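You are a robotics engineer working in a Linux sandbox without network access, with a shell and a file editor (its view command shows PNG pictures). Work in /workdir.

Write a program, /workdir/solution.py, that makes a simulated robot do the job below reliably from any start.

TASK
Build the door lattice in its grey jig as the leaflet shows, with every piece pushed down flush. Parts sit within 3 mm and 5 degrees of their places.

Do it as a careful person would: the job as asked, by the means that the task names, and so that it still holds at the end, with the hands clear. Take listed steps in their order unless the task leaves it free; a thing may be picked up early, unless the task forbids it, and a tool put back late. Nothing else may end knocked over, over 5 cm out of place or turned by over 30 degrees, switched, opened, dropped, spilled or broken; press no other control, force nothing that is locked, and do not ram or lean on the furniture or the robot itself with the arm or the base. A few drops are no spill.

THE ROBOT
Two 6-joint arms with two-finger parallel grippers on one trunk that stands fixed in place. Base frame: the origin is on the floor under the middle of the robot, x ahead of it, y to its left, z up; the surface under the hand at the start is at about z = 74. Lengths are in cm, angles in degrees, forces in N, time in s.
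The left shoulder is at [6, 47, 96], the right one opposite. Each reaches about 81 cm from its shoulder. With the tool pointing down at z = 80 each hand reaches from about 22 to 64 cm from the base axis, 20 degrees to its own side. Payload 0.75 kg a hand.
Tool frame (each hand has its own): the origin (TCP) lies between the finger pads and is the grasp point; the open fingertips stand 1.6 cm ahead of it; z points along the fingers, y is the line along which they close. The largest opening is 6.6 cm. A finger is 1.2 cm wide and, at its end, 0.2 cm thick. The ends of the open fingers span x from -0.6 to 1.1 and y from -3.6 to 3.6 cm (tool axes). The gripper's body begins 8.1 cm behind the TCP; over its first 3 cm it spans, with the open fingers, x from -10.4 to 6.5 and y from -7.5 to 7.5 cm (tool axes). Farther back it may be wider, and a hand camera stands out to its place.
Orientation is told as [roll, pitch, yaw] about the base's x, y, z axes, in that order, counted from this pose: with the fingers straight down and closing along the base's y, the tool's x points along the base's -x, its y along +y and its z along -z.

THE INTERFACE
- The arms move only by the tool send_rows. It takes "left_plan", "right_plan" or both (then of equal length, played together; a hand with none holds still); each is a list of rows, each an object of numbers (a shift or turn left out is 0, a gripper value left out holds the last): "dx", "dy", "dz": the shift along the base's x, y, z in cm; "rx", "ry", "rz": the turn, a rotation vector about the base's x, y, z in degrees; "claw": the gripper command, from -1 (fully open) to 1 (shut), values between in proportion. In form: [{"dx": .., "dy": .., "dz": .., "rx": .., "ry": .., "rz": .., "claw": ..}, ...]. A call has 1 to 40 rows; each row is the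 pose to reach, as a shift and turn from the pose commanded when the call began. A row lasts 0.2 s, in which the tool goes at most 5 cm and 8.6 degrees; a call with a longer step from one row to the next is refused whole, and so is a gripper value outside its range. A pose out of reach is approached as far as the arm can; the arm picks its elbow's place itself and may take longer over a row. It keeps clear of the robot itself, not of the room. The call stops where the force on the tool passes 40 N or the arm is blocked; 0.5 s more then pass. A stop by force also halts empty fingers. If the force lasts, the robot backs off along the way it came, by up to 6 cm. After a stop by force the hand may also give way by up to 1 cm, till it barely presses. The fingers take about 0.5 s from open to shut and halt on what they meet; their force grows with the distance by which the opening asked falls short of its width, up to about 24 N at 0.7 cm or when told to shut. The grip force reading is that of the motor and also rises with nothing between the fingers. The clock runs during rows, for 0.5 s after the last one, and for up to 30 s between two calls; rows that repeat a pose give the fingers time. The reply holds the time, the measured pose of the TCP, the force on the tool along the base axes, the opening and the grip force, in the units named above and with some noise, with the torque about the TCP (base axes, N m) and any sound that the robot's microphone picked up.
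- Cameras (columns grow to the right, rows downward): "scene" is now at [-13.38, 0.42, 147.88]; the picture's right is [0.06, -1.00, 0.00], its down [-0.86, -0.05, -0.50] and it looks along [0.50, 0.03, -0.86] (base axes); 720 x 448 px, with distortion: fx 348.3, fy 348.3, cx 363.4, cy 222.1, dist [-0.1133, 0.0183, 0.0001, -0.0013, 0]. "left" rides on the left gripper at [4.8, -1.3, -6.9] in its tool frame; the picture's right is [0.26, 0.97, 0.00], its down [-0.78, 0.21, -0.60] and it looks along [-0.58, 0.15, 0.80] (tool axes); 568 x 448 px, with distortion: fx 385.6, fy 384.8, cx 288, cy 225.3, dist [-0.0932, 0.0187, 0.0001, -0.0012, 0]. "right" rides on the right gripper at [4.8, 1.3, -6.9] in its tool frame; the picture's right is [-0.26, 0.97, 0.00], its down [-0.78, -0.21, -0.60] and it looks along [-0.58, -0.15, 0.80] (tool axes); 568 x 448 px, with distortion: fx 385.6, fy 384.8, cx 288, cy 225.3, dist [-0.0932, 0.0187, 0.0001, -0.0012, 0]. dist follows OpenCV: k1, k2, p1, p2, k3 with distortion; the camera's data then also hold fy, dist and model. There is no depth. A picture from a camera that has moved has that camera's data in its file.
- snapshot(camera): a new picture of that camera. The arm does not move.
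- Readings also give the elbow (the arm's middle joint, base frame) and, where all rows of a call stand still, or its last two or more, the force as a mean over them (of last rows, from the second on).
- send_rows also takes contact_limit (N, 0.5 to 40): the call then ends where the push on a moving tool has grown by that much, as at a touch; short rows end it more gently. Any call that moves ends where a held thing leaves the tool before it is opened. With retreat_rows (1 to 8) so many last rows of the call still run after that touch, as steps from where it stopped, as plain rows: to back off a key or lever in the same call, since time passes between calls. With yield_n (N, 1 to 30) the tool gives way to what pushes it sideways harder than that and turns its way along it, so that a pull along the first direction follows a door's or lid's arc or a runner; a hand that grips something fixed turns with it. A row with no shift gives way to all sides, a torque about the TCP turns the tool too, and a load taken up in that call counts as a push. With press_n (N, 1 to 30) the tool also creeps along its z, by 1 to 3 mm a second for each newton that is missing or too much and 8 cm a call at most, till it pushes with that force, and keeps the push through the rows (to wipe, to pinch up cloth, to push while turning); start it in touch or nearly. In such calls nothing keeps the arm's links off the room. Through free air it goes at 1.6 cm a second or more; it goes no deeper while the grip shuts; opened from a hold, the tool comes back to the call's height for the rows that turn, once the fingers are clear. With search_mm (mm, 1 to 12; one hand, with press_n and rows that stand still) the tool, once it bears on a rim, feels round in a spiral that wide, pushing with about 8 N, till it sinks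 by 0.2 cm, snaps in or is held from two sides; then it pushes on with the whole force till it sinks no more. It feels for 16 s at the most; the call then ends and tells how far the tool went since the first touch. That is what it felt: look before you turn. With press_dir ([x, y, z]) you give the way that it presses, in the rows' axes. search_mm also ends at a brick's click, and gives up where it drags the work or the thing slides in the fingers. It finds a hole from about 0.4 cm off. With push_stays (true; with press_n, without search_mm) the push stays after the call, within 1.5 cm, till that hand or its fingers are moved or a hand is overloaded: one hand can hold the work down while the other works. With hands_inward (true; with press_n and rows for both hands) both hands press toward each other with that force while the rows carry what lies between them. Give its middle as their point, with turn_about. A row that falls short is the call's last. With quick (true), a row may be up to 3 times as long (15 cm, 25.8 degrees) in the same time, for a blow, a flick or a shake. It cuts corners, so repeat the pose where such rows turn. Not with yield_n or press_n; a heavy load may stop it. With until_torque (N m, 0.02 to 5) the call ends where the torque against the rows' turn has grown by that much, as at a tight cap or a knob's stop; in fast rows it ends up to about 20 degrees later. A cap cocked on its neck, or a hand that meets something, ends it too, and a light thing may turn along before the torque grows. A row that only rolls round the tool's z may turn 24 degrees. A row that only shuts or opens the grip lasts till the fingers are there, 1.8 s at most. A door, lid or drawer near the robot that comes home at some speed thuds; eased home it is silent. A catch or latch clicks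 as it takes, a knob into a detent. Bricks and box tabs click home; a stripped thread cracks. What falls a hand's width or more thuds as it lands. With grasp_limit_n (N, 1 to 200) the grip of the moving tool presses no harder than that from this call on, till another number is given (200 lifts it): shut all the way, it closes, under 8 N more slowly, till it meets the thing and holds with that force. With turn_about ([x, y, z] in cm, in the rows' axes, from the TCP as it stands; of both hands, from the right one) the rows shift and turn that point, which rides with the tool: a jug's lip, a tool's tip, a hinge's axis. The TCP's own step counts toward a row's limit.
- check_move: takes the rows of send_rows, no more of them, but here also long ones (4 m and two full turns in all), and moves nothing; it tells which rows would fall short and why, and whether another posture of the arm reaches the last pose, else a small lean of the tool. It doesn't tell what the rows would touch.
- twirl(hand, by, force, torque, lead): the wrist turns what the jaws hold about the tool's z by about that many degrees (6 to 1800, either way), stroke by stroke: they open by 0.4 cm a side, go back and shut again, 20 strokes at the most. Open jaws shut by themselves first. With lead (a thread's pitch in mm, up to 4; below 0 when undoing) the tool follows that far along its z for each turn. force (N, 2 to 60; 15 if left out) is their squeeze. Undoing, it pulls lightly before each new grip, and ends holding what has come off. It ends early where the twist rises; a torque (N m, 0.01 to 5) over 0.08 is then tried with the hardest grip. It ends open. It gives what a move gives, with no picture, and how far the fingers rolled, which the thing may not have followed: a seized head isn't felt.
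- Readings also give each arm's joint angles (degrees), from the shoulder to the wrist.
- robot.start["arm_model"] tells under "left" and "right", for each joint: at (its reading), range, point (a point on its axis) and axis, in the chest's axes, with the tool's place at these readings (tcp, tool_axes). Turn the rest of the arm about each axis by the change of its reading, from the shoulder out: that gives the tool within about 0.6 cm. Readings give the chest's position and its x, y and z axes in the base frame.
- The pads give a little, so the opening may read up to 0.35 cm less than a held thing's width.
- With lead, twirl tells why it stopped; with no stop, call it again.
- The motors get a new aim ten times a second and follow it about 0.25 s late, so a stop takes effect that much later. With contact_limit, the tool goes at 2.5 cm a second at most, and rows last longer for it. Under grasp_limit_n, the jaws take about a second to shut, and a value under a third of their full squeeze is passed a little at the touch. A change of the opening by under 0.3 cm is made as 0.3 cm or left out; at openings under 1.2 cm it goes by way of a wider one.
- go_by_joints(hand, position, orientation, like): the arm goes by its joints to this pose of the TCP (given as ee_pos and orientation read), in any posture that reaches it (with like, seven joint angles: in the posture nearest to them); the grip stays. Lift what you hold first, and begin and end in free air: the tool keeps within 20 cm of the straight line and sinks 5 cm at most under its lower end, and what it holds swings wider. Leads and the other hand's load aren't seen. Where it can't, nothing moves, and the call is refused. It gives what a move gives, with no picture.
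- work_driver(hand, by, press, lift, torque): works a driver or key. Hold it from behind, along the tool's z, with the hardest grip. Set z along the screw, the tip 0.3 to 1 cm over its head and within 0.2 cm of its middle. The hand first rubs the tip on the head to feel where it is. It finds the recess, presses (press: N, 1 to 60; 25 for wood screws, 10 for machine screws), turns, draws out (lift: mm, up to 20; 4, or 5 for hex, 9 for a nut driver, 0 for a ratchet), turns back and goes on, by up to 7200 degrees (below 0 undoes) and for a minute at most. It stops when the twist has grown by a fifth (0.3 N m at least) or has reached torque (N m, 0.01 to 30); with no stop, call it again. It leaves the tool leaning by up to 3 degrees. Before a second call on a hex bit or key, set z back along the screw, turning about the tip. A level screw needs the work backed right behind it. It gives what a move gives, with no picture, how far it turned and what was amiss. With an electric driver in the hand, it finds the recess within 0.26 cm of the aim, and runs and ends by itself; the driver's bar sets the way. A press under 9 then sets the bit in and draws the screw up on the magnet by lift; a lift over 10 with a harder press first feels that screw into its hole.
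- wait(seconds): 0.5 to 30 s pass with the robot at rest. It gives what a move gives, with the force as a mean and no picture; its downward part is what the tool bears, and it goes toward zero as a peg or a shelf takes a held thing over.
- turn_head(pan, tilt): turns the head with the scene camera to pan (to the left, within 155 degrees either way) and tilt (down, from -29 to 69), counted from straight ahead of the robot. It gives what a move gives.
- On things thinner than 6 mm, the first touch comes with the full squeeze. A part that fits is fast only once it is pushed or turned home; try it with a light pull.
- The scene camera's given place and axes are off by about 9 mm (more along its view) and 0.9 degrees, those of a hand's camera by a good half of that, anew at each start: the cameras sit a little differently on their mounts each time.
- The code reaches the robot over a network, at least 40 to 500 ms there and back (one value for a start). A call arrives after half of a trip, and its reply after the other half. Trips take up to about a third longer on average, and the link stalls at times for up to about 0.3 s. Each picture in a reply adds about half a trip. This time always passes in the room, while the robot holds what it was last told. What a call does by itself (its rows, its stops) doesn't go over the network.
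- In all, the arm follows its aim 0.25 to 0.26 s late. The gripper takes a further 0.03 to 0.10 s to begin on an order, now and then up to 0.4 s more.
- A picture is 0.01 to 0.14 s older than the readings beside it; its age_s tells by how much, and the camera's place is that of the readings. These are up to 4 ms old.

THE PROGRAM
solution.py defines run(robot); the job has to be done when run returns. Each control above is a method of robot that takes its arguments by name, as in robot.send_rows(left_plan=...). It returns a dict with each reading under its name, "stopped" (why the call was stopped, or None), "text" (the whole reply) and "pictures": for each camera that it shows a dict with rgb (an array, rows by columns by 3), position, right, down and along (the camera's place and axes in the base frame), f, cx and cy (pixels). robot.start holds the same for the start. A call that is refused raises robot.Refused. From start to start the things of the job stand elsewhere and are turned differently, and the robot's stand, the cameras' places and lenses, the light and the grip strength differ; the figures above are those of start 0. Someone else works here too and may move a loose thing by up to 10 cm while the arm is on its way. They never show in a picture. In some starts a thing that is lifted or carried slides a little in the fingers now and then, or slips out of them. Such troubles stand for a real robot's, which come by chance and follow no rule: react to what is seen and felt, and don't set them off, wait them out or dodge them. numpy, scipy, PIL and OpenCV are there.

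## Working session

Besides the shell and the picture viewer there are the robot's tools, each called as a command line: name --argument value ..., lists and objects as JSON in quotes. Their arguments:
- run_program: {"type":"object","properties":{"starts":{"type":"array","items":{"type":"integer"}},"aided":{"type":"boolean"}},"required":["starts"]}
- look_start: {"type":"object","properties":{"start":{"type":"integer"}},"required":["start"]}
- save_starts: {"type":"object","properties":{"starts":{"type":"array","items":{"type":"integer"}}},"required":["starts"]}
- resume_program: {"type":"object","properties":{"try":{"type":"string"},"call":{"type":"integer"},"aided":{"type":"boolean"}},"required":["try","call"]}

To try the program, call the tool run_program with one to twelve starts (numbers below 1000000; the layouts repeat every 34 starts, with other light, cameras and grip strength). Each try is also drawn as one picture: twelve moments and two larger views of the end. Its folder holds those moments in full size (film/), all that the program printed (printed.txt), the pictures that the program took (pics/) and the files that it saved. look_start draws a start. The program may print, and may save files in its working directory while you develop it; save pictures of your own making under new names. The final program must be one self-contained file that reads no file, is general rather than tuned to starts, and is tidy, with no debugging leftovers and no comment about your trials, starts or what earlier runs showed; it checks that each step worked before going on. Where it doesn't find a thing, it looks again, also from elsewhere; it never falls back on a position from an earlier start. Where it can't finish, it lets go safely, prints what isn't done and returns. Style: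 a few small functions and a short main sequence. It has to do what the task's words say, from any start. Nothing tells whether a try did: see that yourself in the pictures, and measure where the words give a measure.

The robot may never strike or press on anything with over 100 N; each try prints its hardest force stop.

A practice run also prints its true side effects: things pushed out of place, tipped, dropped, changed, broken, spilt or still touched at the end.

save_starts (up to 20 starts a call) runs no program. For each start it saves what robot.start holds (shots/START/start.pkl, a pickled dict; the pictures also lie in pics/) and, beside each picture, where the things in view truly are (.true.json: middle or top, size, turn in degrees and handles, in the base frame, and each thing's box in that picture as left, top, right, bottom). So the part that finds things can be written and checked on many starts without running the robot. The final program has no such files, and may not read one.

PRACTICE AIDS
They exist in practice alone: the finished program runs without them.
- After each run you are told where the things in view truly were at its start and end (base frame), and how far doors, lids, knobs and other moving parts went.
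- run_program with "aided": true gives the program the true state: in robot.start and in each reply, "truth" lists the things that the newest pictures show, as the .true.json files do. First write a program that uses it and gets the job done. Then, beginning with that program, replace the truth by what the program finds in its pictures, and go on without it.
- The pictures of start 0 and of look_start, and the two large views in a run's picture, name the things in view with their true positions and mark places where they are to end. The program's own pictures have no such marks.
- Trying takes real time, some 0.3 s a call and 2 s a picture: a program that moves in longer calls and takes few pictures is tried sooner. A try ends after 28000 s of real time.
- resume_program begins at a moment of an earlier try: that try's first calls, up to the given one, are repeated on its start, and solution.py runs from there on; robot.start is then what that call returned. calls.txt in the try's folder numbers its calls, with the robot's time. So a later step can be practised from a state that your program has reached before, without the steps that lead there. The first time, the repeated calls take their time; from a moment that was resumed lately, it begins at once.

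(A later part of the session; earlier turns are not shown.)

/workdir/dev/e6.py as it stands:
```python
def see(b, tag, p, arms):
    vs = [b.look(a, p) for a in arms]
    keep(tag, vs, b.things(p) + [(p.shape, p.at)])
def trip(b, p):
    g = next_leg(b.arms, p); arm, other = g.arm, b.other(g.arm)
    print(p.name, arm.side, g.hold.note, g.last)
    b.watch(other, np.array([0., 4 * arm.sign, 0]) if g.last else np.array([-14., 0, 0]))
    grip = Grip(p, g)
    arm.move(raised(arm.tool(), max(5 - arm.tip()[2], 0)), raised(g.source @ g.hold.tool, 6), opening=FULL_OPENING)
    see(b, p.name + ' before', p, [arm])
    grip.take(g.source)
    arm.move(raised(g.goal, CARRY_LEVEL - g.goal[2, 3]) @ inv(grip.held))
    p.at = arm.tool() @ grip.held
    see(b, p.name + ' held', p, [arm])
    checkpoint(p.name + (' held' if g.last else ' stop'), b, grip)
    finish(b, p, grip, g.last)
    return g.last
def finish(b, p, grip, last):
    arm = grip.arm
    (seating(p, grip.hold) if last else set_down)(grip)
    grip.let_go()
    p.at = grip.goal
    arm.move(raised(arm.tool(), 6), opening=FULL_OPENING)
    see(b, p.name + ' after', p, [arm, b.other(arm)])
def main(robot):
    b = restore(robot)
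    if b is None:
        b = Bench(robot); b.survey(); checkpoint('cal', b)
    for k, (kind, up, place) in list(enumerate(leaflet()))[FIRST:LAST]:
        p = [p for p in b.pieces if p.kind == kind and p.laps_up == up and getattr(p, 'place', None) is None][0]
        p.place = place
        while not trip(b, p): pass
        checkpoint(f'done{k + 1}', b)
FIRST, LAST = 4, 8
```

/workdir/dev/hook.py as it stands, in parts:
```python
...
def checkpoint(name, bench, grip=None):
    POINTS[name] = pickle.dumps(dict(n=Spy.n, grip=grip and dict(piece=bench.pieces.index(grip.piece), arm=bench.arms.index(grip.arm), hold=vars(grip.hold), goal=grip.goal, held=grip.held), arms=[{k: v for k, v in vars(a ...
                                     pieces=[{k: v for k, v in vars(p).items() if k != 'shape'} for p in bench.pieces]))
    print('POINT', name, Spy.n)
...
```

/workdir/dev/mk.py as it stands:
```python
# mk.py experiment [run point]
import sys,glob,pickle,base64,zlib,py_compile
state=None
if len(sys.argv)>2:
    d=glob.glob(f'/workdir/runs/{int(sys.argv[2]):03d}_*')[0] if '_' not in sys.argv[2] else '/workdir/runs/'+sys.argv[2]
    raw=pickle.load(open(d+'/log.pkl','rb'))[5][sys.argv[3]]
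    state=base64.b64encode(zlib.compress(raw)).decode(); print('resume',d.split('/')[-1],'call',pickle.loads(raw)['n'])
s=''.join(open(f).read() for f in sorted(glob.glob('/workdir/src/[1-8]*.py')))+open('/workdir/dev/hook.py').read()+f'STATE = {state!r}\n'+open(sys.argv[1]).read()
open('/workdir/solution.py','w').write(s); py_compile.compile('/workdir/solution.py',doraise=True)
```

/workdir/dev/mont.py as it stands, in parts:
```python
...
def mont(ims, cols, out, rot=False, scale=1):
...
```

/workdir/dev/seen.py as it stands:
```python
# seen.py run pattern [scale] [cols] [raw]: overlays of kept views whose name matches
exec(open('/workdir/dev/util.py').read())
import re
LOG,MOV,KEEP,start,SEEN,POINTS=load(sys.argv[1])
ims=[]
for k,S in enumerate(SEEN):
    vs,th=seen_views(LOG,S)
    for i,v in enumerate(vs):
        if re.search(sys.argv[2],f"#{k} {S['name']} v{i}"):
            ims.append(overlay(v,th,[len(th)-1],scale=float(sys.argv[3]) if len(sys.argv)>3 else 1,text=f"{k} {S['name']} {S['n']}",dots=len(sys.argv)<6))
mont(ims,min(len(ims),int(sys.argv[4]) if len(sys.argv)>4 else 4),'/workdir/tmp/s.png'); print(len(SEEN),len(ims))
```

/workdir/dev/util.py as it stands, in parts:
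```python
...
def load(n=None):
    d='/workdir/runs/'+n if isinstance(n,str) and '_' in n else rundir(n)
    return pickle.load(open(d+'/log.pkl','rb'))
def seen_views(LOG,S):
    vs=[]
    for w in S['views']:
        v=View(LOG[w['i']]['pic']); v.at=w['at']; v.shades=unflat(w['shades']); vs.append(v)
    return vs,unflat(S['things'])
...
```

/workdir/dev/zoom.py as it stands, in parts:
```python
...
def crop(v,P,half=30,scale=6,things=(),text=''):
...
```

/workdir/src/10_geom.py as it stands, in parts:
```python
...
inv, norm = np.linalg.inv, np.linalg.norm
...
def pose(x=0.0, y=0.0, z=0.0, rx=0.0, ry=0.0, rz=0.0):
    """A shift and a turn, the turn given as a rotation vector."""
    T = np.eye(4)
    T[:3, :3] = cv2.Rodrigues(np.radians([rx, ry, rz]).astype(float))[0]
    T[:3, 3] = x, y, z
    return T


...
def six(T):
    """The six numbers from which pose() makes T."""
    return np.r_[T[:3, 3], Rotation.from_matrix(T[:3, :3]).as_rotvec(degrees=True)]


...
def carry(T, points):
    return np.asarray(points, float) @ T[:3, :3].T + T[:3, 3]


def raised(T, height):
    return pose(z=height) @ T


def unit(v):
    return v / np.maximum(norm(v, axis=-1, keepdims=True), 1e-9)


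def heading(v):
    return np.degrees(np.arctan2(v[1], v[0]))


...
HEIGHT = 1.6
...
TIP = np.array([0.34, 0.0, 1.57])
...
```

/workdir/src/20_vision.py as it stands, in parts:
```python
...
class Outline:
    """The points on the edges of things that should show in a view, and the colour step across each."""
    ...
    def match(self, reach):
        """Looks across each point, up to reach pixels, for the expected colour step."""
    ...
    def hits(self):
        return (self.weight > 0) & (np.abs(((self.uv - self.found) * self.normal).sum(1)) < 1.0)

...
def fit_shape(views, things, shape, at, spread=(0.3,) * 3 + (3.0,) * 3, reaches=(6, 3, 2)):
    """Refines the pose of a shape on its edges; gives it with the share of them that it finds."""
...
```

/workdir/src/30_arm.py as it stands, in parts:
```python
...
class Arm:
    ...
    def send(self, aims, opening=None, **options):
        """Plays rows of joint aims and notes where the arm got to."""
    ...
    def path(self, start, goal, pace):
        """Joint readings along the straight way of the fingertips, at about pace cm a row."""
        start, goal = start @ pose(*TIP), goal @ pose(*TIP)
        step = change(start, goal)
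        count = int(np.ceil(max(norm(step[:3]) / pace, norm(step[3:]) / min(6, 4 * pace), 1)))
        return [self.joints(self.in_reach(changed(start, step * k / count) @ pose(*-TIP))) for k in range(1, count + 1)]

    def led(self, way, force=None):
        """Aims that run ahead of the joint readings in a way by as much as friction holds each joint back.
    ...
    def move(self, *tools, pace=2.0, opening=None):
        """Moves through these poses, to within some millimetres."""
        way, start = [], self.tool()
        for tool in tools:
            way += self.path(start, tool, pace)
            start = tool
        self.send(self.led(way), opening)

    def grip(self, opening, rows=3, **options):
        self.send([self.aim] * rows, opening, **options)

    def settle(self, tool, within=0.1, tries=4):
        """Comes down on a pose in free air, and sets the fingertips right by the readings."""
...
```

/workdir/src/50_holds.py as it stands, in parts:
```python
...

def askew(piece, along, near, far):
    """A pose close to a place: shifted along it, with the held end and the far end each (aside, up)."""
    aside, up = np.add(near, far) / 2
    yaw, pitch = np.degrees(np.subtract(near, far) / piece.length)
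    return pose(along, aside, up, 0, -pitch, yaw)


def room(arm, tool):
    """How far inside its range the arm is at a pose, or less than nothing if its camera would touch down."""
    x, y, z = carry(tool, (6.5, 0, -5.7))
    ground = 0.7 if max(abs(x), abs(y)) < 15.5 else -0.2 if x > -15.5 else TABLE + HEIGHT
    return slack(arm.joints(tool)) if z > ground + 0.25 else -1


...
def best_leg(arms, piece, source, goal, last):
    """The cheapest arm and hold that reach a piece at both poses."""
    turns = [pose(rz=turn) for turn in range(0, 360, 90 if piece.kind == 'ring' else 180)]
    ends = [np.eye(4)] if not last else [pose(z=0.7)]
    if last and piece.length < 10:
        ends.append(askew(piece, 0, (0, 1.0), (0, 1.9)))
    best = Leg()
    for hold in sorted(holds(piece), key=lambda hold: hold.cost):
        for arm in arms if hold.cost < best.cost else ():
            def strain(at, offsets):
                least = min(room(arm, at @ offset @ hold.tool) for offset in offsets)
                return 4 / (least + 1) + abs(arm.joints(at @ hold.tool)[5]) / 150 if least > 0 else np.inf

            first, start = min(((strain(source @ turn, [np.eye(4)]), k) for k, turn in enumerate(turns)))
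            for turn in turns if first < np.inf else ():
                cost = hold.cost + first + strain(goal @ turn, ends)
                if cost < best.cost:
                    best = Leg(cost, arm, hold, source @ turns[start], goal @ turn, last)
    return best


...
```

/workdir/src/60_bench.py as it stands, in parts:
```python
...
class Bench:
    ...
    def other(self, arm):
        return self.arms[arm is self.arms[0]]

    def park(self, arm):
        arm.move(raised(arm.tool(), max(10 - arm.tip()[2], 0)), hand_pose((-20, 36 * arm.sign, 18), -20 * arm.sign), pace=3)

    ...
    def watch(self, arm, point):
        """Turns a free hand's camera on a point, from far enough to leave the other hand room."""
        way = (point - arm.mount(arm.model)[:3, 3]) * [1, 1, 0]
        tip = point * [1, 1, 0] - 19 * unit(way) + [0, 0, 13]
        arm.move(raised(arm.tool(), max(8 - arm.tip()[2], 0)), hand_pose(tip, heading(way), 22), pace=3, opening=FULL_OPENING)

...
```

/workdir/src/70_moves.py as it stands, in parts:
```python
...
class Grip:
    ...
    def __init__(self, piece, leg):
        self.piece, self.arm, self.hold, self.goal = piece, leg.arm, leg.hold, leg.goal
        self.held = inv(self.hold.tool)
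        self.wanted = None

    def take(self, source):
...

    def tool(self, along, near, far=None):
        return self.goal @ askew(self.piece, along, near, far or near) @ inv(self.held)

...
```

View /workdir/tmp/s.png

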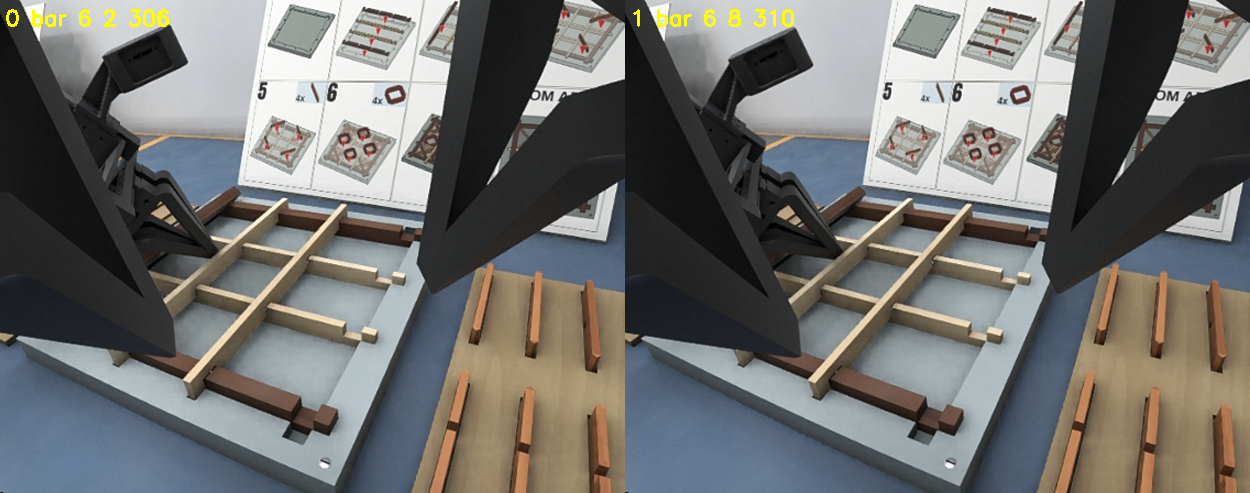

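```bash
cd /workdir && cat > dev/m1.py <<'EOF'
exec(open('/workdir/dev/util.py').read())
def fitall(run,ks,idx):
    LOG,MOV,KEEP,start,SEEN,POINTS=load(run)
    for k in ks:
        vs,th=seen_views(LOG,SEEN[k])
        ups=[i for i,(s,at) in enumerate(th) if abs(at[2,3]+.1)<.01 and abs(at[0,3])<.1 and abs(at[1,3])>1 and len(s.blocks)==6]
        for i in ups:
            sh,at=th[i]; rest=[t for j,t in enumerate(th) if j!=i]
            sc=[]
            for z in np.arange(0,1.3,.1):
                os_=[Outline(v,rest+[(sh,raised(at,z))],[len(rest)],4).match(2) for v in vs]
                sc.append(sum(o.hits().sum() for o in os_)/sum(len(o.uv) for o in os_))
            z=.1*np.argmax(sc); T,share=fit_shape(vs,rest,sh,raised(at,z),(.03,.01,.3,.2,1,.05),(3,2,2))
            print(run,k,at[:2,3],round(z,1),round(max(sc),2),six(inv(at)@T),round(share,2))
fitall(19,[5,11],0); fitall(21,[0,1],0)
LOG,MOV,KEEP,start,SEEN,POINTS=load(19)
exec(open('/workdir/dev/zoom.py').read().split("def crop")[1].split("ims=[]")[0].join(["def crop",""]))
ims=[]
for k,i,P in ((11,1,(-10.2,-3.3,.5)),(11,1,(-10.2,3.3,.5)),(11,1,(-3.3,3.3,.5)),(11,0,(3.3,3.3,.5)),(12,0,(-10.2,-3.3,.5)),(2,0,(3.3,10.2,.5))):
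    vs,th=seen_views(LOG,SEEN[k]); ims.append(crop(vs[i],np.array(P),40,7))
mont(ims,3,'tmp/s.png')
EOF
python3 dev/m1.py
```

```text
19 5 [ 0.  10.2] 0.0 0.36 [ 0.    0.01 -0.04  0.13  0.23  0.03] 0.43
19 5 [0.  3.3] 0.8 0.55 [-0.06 -0.07  0.65  0.54 -0.36 -0.09] 0.92
19 11 [ 0.  10.2] 0.5 0.17 [-0.    0.01 -0.27 -0.09 -1.05 -0.02] 0.32
19 11 [0.  3.3] 0.8 0.81 [-0.    0.    0.75  0.25 -0.53 -0.08] 0.86
19 11 [ 0.  -3.3] 0.8 0.84 [ 0.01  0.01  0.8  -0.03  0.1  -0.26] 0.91
21 0 [ 0.  10.2] 0.1 0.43 [-0.   -0.   -0.14  0.   -0.98  0.  ] 0.26
21 0 [ 0.  -3.3] 0.7 0.9 [-0.07  0.01  0.68  0.16 -0.14 -0.01] 0.93
21 0 [0.  3.3] 0.6 0.85 [-0.04  0.    0.64  0.03 -0.38  0.  ] 0.87
21 1 [ 0.  10.2] 0.1 0.45 [ 0.   -0.   -0.06  0.01 -0.57 -0.  ] 0.33
21 1 [ 0.  -3.3] 0.7 0.89 [-0.07  0.01  0.7   0.15 -0.05 -0.  ] 0.93
21 1 [0.  3.3] 0.6 0.84 [-0.05  0.    0.64  0.05 -0.35  0.01] 0.87
```

View /workdir/tmp/s.png

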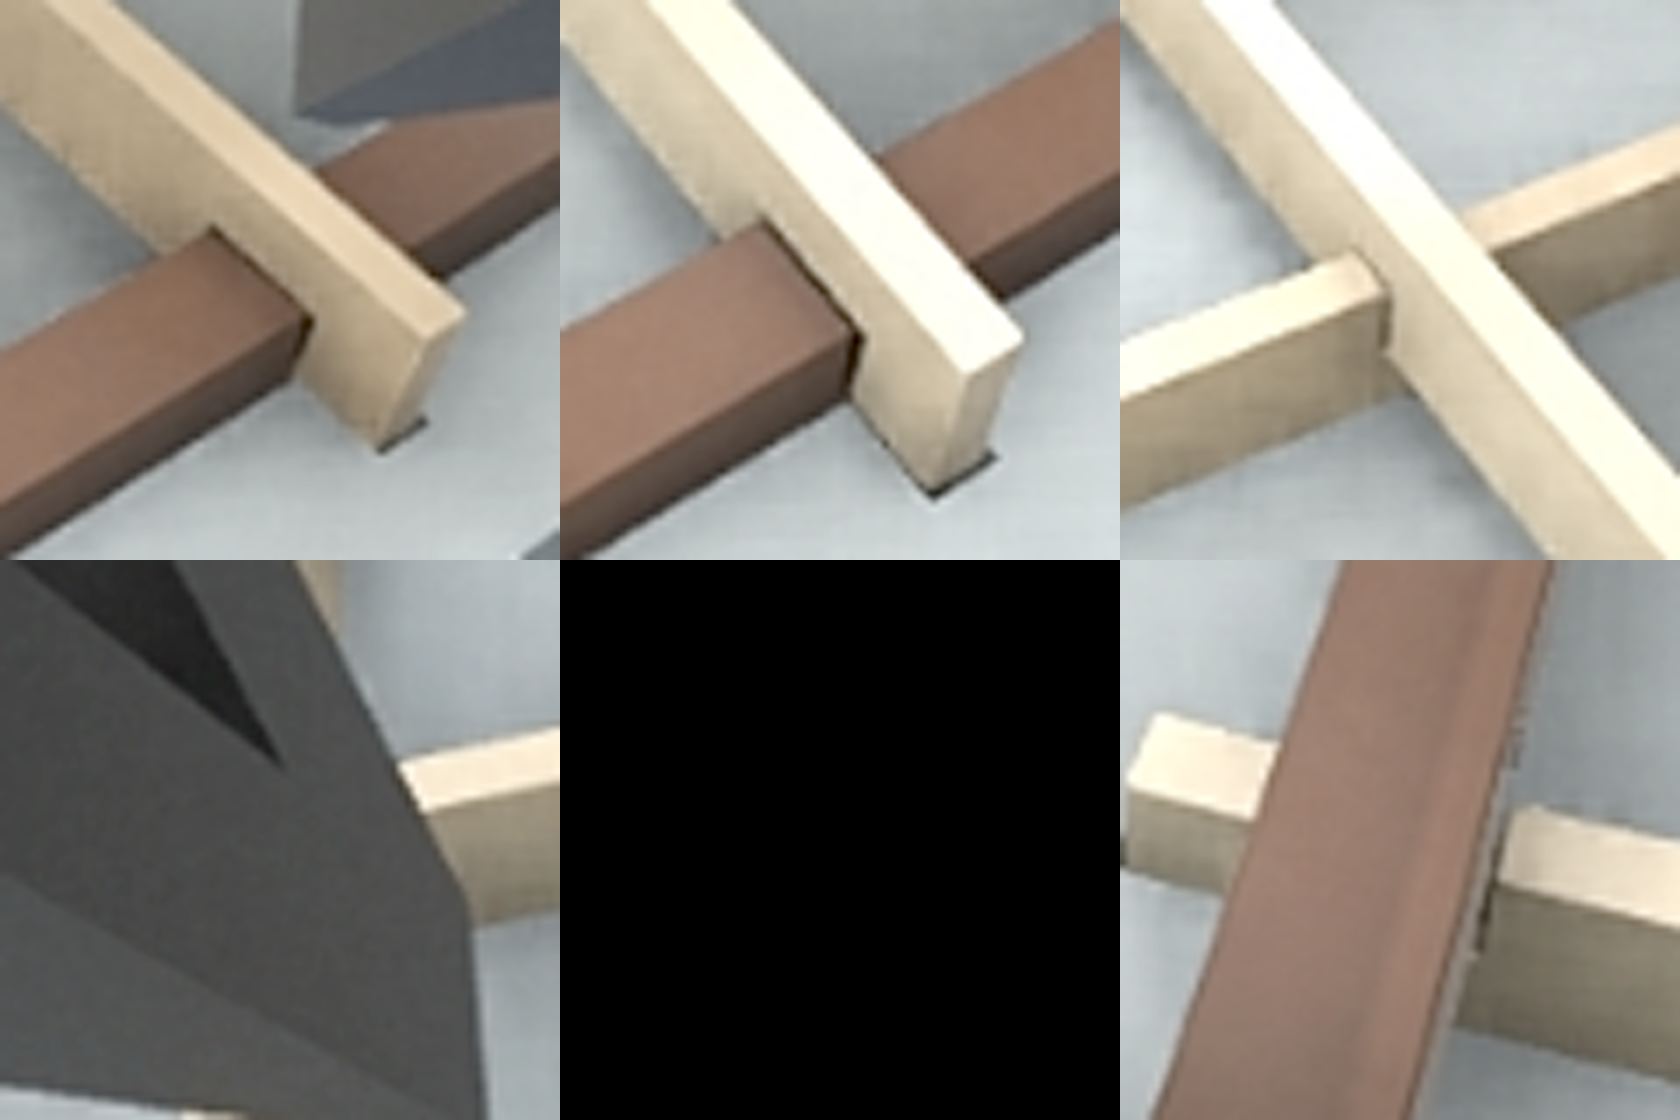

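```bash
cd /workdir && python3 - <<'EOF'
s=open('src/50_holds.py').read()
i=s.index("def askew("); j=s.index("def room(")
s=s[:i]+'''def askew(piece, along=0.0, aside=0.0, up=0.0, swing=0.0, tilt=0.0, roll=0.0):
    """A pose close to a place. Its far end may swing aside and tilt up by some more cm; it rolls on a bottom edge."""
    end, edge = pose(piece.length / 2), pose(0, np.sign(roll) * piece.width / 2, -HEIGHT / 2)
    pitch, yaw = np.degrees([tilt / piece.length, -swing / piece.length])
    return pose(along, aside, up) @ end @ pose(ry=pitch, rz=yaw) @ inv(end) @ edge @ pose(rx=-roll) @ inv(edge)


'''+s[j:]
s=s.replace("ends.append(askew(piece, 0, (0, 1.0), (0, 1.9)))","ends.append(askew(piece, up=1.0, tilt=0.9))")
open('src/50_holds.py','w').write(s)
s=open('src/70_moves.py').read()
i=s.index("    def tool(self, along")
s=s[:i]+'''    def tool(self):
        return self.goal @ askew(self.piece, **self.place) @ inv(self.held)

    def offset(self):
        return six(inv(self.goal) @ self.arm.tool() @ self.held)

    def hover(self, **place):
        self.place = place
        self.arm.settle(self.tool(), 0.15)

    def go(self, push=(0, 0, 0), pace=0.15, **steps):
        """Steers the piece through places near its goal, pushing (along, aside, down); gives its height."""
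        way = []
        for values in np.broadcast(*steps.values(), [0]):
            start = self.tool()
            self.place.update(zip(steps, values))
            way += self.arm.path(start, self.tool(), pace)
        self.arm.send(self.arm.led(way, self.goal[:3, :3] @ np.multiply(push, (1, 1, -1))))
        print('      go', *[f'{k}={np.array(v)}' for k, v in steps.items()], np.array(push), '->', self.offset())  # DEBUG
        return self.offset()[2]

    def loosen(self):
        self.arm.grip(self.hold.span + 0.22)

    def shake_down(self):
        """Pushes the loose bar from side to side between the fingers, so that it drops where it fits."""
        self.go(up=0.3 - carry(self.goal @ inv(self.held), TIP)[2] + 0.48 * abs(self.hold.tool[2, 0]),
                aside=[0, 0.4, -0.4, 0.35, -0.35, 0], swing=[0, 0, 0, 0.2, 0.2, 0], pace=0.18)

    def let_go(self):
        self.arm.grip(self.hold.span + min(self.hold.gap, 0.5))
        self.arm.move(raised(self.arm.tool(), 2), pace=0.4)


def set_down(grip):
    grip.hover(up=0.4)
    grip.go(up=-0.15, pace=0.1)


def seat_lower_bar(grip):
    """One end drops in first; the bar is pushed home against it, always to the left, and the other end follows."""
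    left = np.sign(grip.goal[1, 0])
    grip.hover(along=-0.25 * left, up=1.2)
    grip.loosen()
    grip.shake_down()
    grip.arm.grip(0, rows=5, grasp_limit_n=5)
    grip.go(along=[0.4 * left, 0.1 * left])
    grip.loosen()
    grip.shake_down()


def seat_far_bar(grip):
    """Held by one end, the bar feels for the far pocket first, then for the near one."""
    grip.hover(along=0.3, up=1.5, tilt=-0.2)
    grip.go(up=1.4, swing=[0, 0.7, -0.7, 0.4, 0], tilt=[-0.9, -1.0, -1.2, -1.4, -1.4], pace=0.05)
    grip.go(along=-0.35, up=1.3, tilt=-1.3)
    for _ in range(4):
        if grip.go(up=0.3, tilt=-0.3, aside=[0, 0.6, -0.6, 0], swing=[0, -0.6, 0.6, 0]) < 0.25:
            break


def seat_upper_bar(grip):
    """Rolled on one edge, the bar enters the laps and lines them up; then it is slid along till it sinks."""
    left = np.sign(grip.goal[1, 1])
    grip.hover(along=-0.3, aside=-0.15 * left, up=1.8, roll=10 * left)
    grip.go((0, 0, 1.5), up=1.4)
    grip.go((0, 2 * left, 1.5), aside=0.15 * left)
    grip.go((0, left, 2), roll=0, up=1.1, pace=0.3)
    grip.go((0, 0, 2), up=0.8, aside=[0, -0.35 * left, 0.2 * left, 0])
    for _ in range(3):
        if grip.go((0, 0, 2), up=0.6, along=[0.4, -0.3, 0]) < 0.55:
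            break
        grip.go((0, 0, 2), aside=[0.35, -0.35, 0.3, -0.3, 0], swing=[0.3, -0.3, -0.3, 0.3, 0])
    grip.loosen()
    grip.shake_down()


def seat_in_cell(grip):
    """The low end is pushed into a corner of the cell, which centres it; then the other end is lowered."""
    grip.hover(along=-0.35, up=1.9, tilt=0.85)
    grip.go(up=1.05)
    grip.go((1.5, 0, 0), along=0.1)
    grip.go((1.5, 0, 0), tilt=0, pace=0.15)
    for _ in range(3):
        if grip.go((0, 0, 1), along=0, up=0.7) < 1.0:
            break
        grip.go((0, 0, 1), up=0.9, along=[0.3, 0.3, -0.3, 0, 0, 0], swing=[0.4, -0.4, 0, 0, 0, 0], aside=[0, 0, 0, 0.4, -0.4, 0])


def seating(piece, hold):
    if piece.length < 10:
        return seat_in_cell
    return seat_upper_bar if not piece.laps_up else seat_far_bar if hold.lengthwise else seat_lower_bar
'''
s=s.replace("        self.wanted = None\n","        self.place = {}\n")
open('src/70_moves.py','w').write(s)
s=open('src/60_bench.py').read()
s=s.replace("tip = point * [1, 1, 0] - 19 * unit(way) + [0, 0, 13]","tip = point * [1, 1, 0] - 25 * unit(way) + [0, 0, 15]").replace("heading(way), 22)","heading(way), 24)")
open('src/60_bench.py','w').write(s)
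s=open('dev/e6.py').read()
s=s.replace("""    b.watch(other, np.array([0., 4 * arm.sign, 0]) if g.last else np.array([-14., 0, 0]))
""","""    b.park(other)
""")
s=s.replace("""    see(b, p.name + ' after', p, [arm, b.other(arm)])""","""    see(b, p.name + ' after', p, [arm])
    if last:
        b.watch(arm, grip.goal[:3, 3]); see(b, p.name + ' far', p, [arm])""")
s=s.replace("    for k, (kind, up, place)","    if hasattr(b, 'grip'): finish(b, b.grip.piece, b.grip, True); checkpoint(f'done{FIRST}', b)\n    for k, (kind, up, place)")
s=s.replace("FIRST, LAST = 4, 8","FIRST, LAST = 5, 8")
open('dev/e6.py','w').write(s)
EOF
python3 dev/mk.py dev/e6.py 19 'bar 5 held'
```

```text
resume 019_start0 call 212
```

resume_program --try "019_start0" --call 212

```text
start 0: the program ran to its end; ended at 837 s after 171 calls; force stops 0; side effects: none; picture: runs/022_start0/film.png
truly, at the start (base frame, cm): 
truly, at the end (base frame, cm): 
.35  0.3  -0.3   0.  ] swing=[ 0.3 -0.3 -0.3  0.3  0. ] [0 0 2] -> [-0.04 -0.04  0.83 -0.25  0.06 -0.16]
      go up=0.6033822250399558 aside=[ 0.    0.4  -0.4   0.35 -0.35  0.  ] swing=[0.  0.  0.  0.2 0.2 0. ] [0 0 0] -> [-0.09 -0.03  0.61 -0.04  0.25 -0.31]
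    look right 0.7 [ 0.03  0.01 -0.03  0.04  0.06  0.07]
    look right 0.69 [-0.04  0.04 -0.   -0.02 -0.02 -0.02]
POINT done7 328
bar 8 left (0, 0, 0, 10, 1.2) False
    look left 1.0 [ 0.05  0.02  0.   -0.02  0.03  0.06]
      settle [0.08 0.06 0.04]
      at grasp [-0.02 -0.18 -0.02 -0.08  0.09 -0.21]
      gripped 1.12 [-0.02  0.15 -0.06 -0.01  0.12 -0.18]
    look left 0.91 [-0.   -0.   -0.03  0.06  0.   -0.16]
POINT bar 8 stop 341
      settle [-0.03 -0.03  0.08]
      go up=-0.15 [0 0 0] -> [-0.    0.    0.03  0.21  0.1  -0.11]
    look left 0.73 [ 0.01  0.01  0.03 -0.09  0.05  0.02]
bar 8 right (0, 0, 0, 10, 1.2) True
    look right 0.76 [-0.02  0.03  0.02  0.06 -0.04  0.11]
      settle [0.02 0.08 0.09]
      at grasp [ 0.06 -0.06  0.12  0.11 -0.11 -0.21]
      gripped 1.12 [ 0.06  0.07  0.07  0.09  0.02 -0.12]
    look right 0.61 [-0.01 -0.01 -0.01  0.03  0.02 -0.01]
POINT bar 8 held 361
      settle [-0.15 -0.16 -0.15]
      settle [ 0.06  0.07 -0.11]
      go up=1.4 [0.  0.  1.5] -> [-0.37  0.06  1.13 -9.92  0.07 -0.02]
      go aside=0.15 [0.  2.  1.5] -> [ -0.33   0.13   1.22 -10.31   0.71  -0.15]
      go roll=0 up=1.1 [0. 1. 2.] -> [-0.34  0.06  1.06 -0.22  0.27 -0.17]
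      go up=0.8 aside=[ 0.   -0.35  0.2   0.  ] [0 0 2] -> [-0.34  0.04  1.06  0.07  0.05 -0.05]
      go up=0.6 along=[ 0.4 -0.3  0. ] [0 0 2] -> [-0.03  0.02  0.86  0.07 -0.26 -0.05]
      go aside=[ 0.35 -0.35  0.3  -0.3   0.  ] swing=[ 0.3 -0.3 -0.3  0.3  0. ] [0 0 2] -> [ 0.01 -0.    0.85 -0.22 -0.03 -0.27]
      go up=0.6 along=[ 0.4 -0.3  0. ] [0 0 2] -> [ 0.03  0.02  0.86 -0.11  0.16 -0.13]
      go aside=[ 0.35 -0.35  0.3  -0.3   0.  ] swing=[ 0.3 -0.3 -0.3  0.3  0. ] [0 0 2] -> [ 0.04  0.05  0.85  0.07 -0.15 -0.13]
      go up=0.6 along=[ 0.4 -0.3  0. ] [0 0 2] -> [ 0.04  0.05  0.85 -0.11  0.06 -0.13]
      go aside=[ 0.35 -0.35  0.3  -0.3   0.  ] swing=[ 0.3 -0.3 -0.3  0.3  0. ] [0 0 2] -> [ 0.04  0.02  0.84 -0.21  0.07 -0.15]
      go up=0.5663716121890008 aside=[ 0.    0.4  -0.4   0.35 -0.35  0.  ] swing=[0.  0.  0.  0.2 0.2 0. ] [0 0 0] -> [-0.04  0.01  0.47 -0.11  0.15 -0.06]
    look right 0.72 [-0.   -0.01 -0.02 -0.02  0.1  -0.01]
    look right 0.7 [-0.02  0.02  0.01  0.01  0.02  0.01]
POINT done8 383
```

```bash
cd /workdir && grep -v "look\|settle\|grasp\|gripped" runs/022_start0/printed.txt | cut -c1-170 | head -36; python3 dev/seen.py 22 'far' 1.6 2
```

```text
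      go up=1.4 [0.  0.  1.5] -> [-0.37  0.04  1.39 -9.87  0.07 -0.14]
      go aside=0.15 [0.  2.  1.5] -> [-0.43  0.16  1.27 -9.96  0.24  0.05]
      go roll=0 up=1.1 [0. 1. 2.] -> [-0.46  0.04  1.27  0.02  0.07 -0.15]
      go up=0.8 aside=[ 0.   -0.35  0.2   0.  ] [0 0 2] -> [-0.37 -0.11  1.26 -0.08 -0.32 -0.08]
      go up=0.6 along=[ 0.4 -0.3  0. ] [0 0 2] -> [-0.24 -0.13  1.18  0.2   0.08 -0.12]
      go aside=[ 0.35 -0.35  0.3  -0.3   0.  ] swing=[ 0.3 -0.3 -0.3  0.3  0. ] [0 0 2] -> [-0.22 -0.14  1.17  0.01  0.08 -0.28]
      go up=0.6 along=[ 0.4 -0.3  0. ] [0 0 2] -> [-0.19 -0.13  1.15  0.01  0.08 -0.19]
      go aside=[ 0.35 -0.35  0.3  -0.3   0.  ] swing=[ 0.3 -0.3 -0.3  0.3  0. ] [0 0 2] -> [-0.18 -0.12  1.12  0.2   0.08 -0.12]
      go up=0.6 along=[ 0.4 -0.3  0. ] [0 0 2] -> [-0.17 -0.12  1.1   0.11  0.08 -0.15]
      go aside=[ 0.35 -0.35  0.3  -0.3   0.  ] swing=[ 0.3 -0.3 -0.3  0.3  0. ] [0 0 2] -> [-0.15 -0.1   1.09  0.19 -0.03 -0.31]
      go up=0.6971244994447734 aside=[ 0.    0.4  -0.4   0.35 -0.35  0.  ] swing=[0.  0.  0.  0.2 0.2 0. ] [0 0 0] -> [-0.07  0.08  0.76  0.2   0.17 -0.01]
POINT done5 236
bar 6 left (6.7, 0.0, 180, 20, 0.6) True
POINT bar 6 held 249
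      go up=1.4 [0.  0.  1.5] -> [-0.31 -0.    1.44 10.06 -0.01  0.01]
      go aside=-0.15 [ 0.  -2.   1.5] -> [-0.29 -0.18  1.41 10.06 -0.    0.02]
      go roll=0 up=1.1 [ 0. -1.  2.] -> [-0.26 -0.02  1.27  0.1   0.23 -0.18]
      go up=0.8 aside=[ 0.    0.35 -0.2   0.  ] [0 0 2] -> [-0.32  0.02  1.16 -0.09  0.12 -0.04]
      go up=0.6 along=[ 0.4 -0.3  0. ] [0 0 2] -> [-0.31  0.03  1.19  0.1   0.32 -0.08]
      go aside=[ 0.35 -0.35  0.3  -0.3   0.  ] swing=[ 0.3 -0.3 -0.3  0.3  0. ] [0 0 2] -> [-0.29  0.06  1.2   0.66  0.63 -0.15]
      go up=0.6 along=[ 0.4 -0.3  0. ] [0 0 2] -> [-0.27  0.04  1.16  0.47  0.22  0.09]
      go aside=[ 0.35 -0.35  0.3  -0.3   0.  ] swing=[ 0.3 -0.3 -0.3  0.3  0. ] [0 0 2] -> [-0.27  0.06  1.19  0.2   0.53 -0.1 ]
      go up=0.6 along=[ 0.4 -0.3  0. ] [0 0 2] -> [-0.29  0.05  1.17  0.28  0.42  0.06]
      go aside=[ 0.35 -0.35  0.3  -0.3   0.  ] swing=[ 0.3 -0.3 -0.3  0.3  0. ] [0 0 2] -> [-0.26  0.05  1.17  0.56  0.52 -0.02]
      go up=0.7109919418233752 aside=[ 0.    0.4  -0.4   0.35 -0.35  0.  ] swing=[0.  0.  0.  0.2 0.2 0. ] [0 0 0] -> [-0.03 -0.1   0.67 -0.38 -0.17  0.09]
POINT done6 271
bar 7 left (0, 0, 0, 10, 0.6) False
POINT bar 7 stop 284
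      go up=-0.15 [0 0 0] -> [ 0.06  0.04  0.08  0.31 -0.22 -0.2 ]
bar 7 right (5.2, 0.0, 180, 10, 0.6) True
POINT bar 7 held 304
      go up=1.4 [0.  0.  1.5] -> [ 0.64  0.78  1.65 10.05 -0.04 -0.09]
      go aside=-0.15 [ 0.  -2.   1.5] -> [ 0.52  0.64  1.65  9.86  0.15 -0.14]
      go roll=0 up=1.1 [ 0. -1.  2.] -> [-0.1  -0.2   0.88  0.6  -0.39  0.01]
      go up=0.8 aside=[ 0.    0.35 -0.2   0.  ] [0 0 2] -> [-0.09 -0.2   0.93  0.12 -0.06  0.13]
      go up=0.6 along=[ 0.4 -0.3  0. ] [0 0 2] -> [-0.03 -0.05  0.91  0.24  0.13 -0.13]
20 4
```

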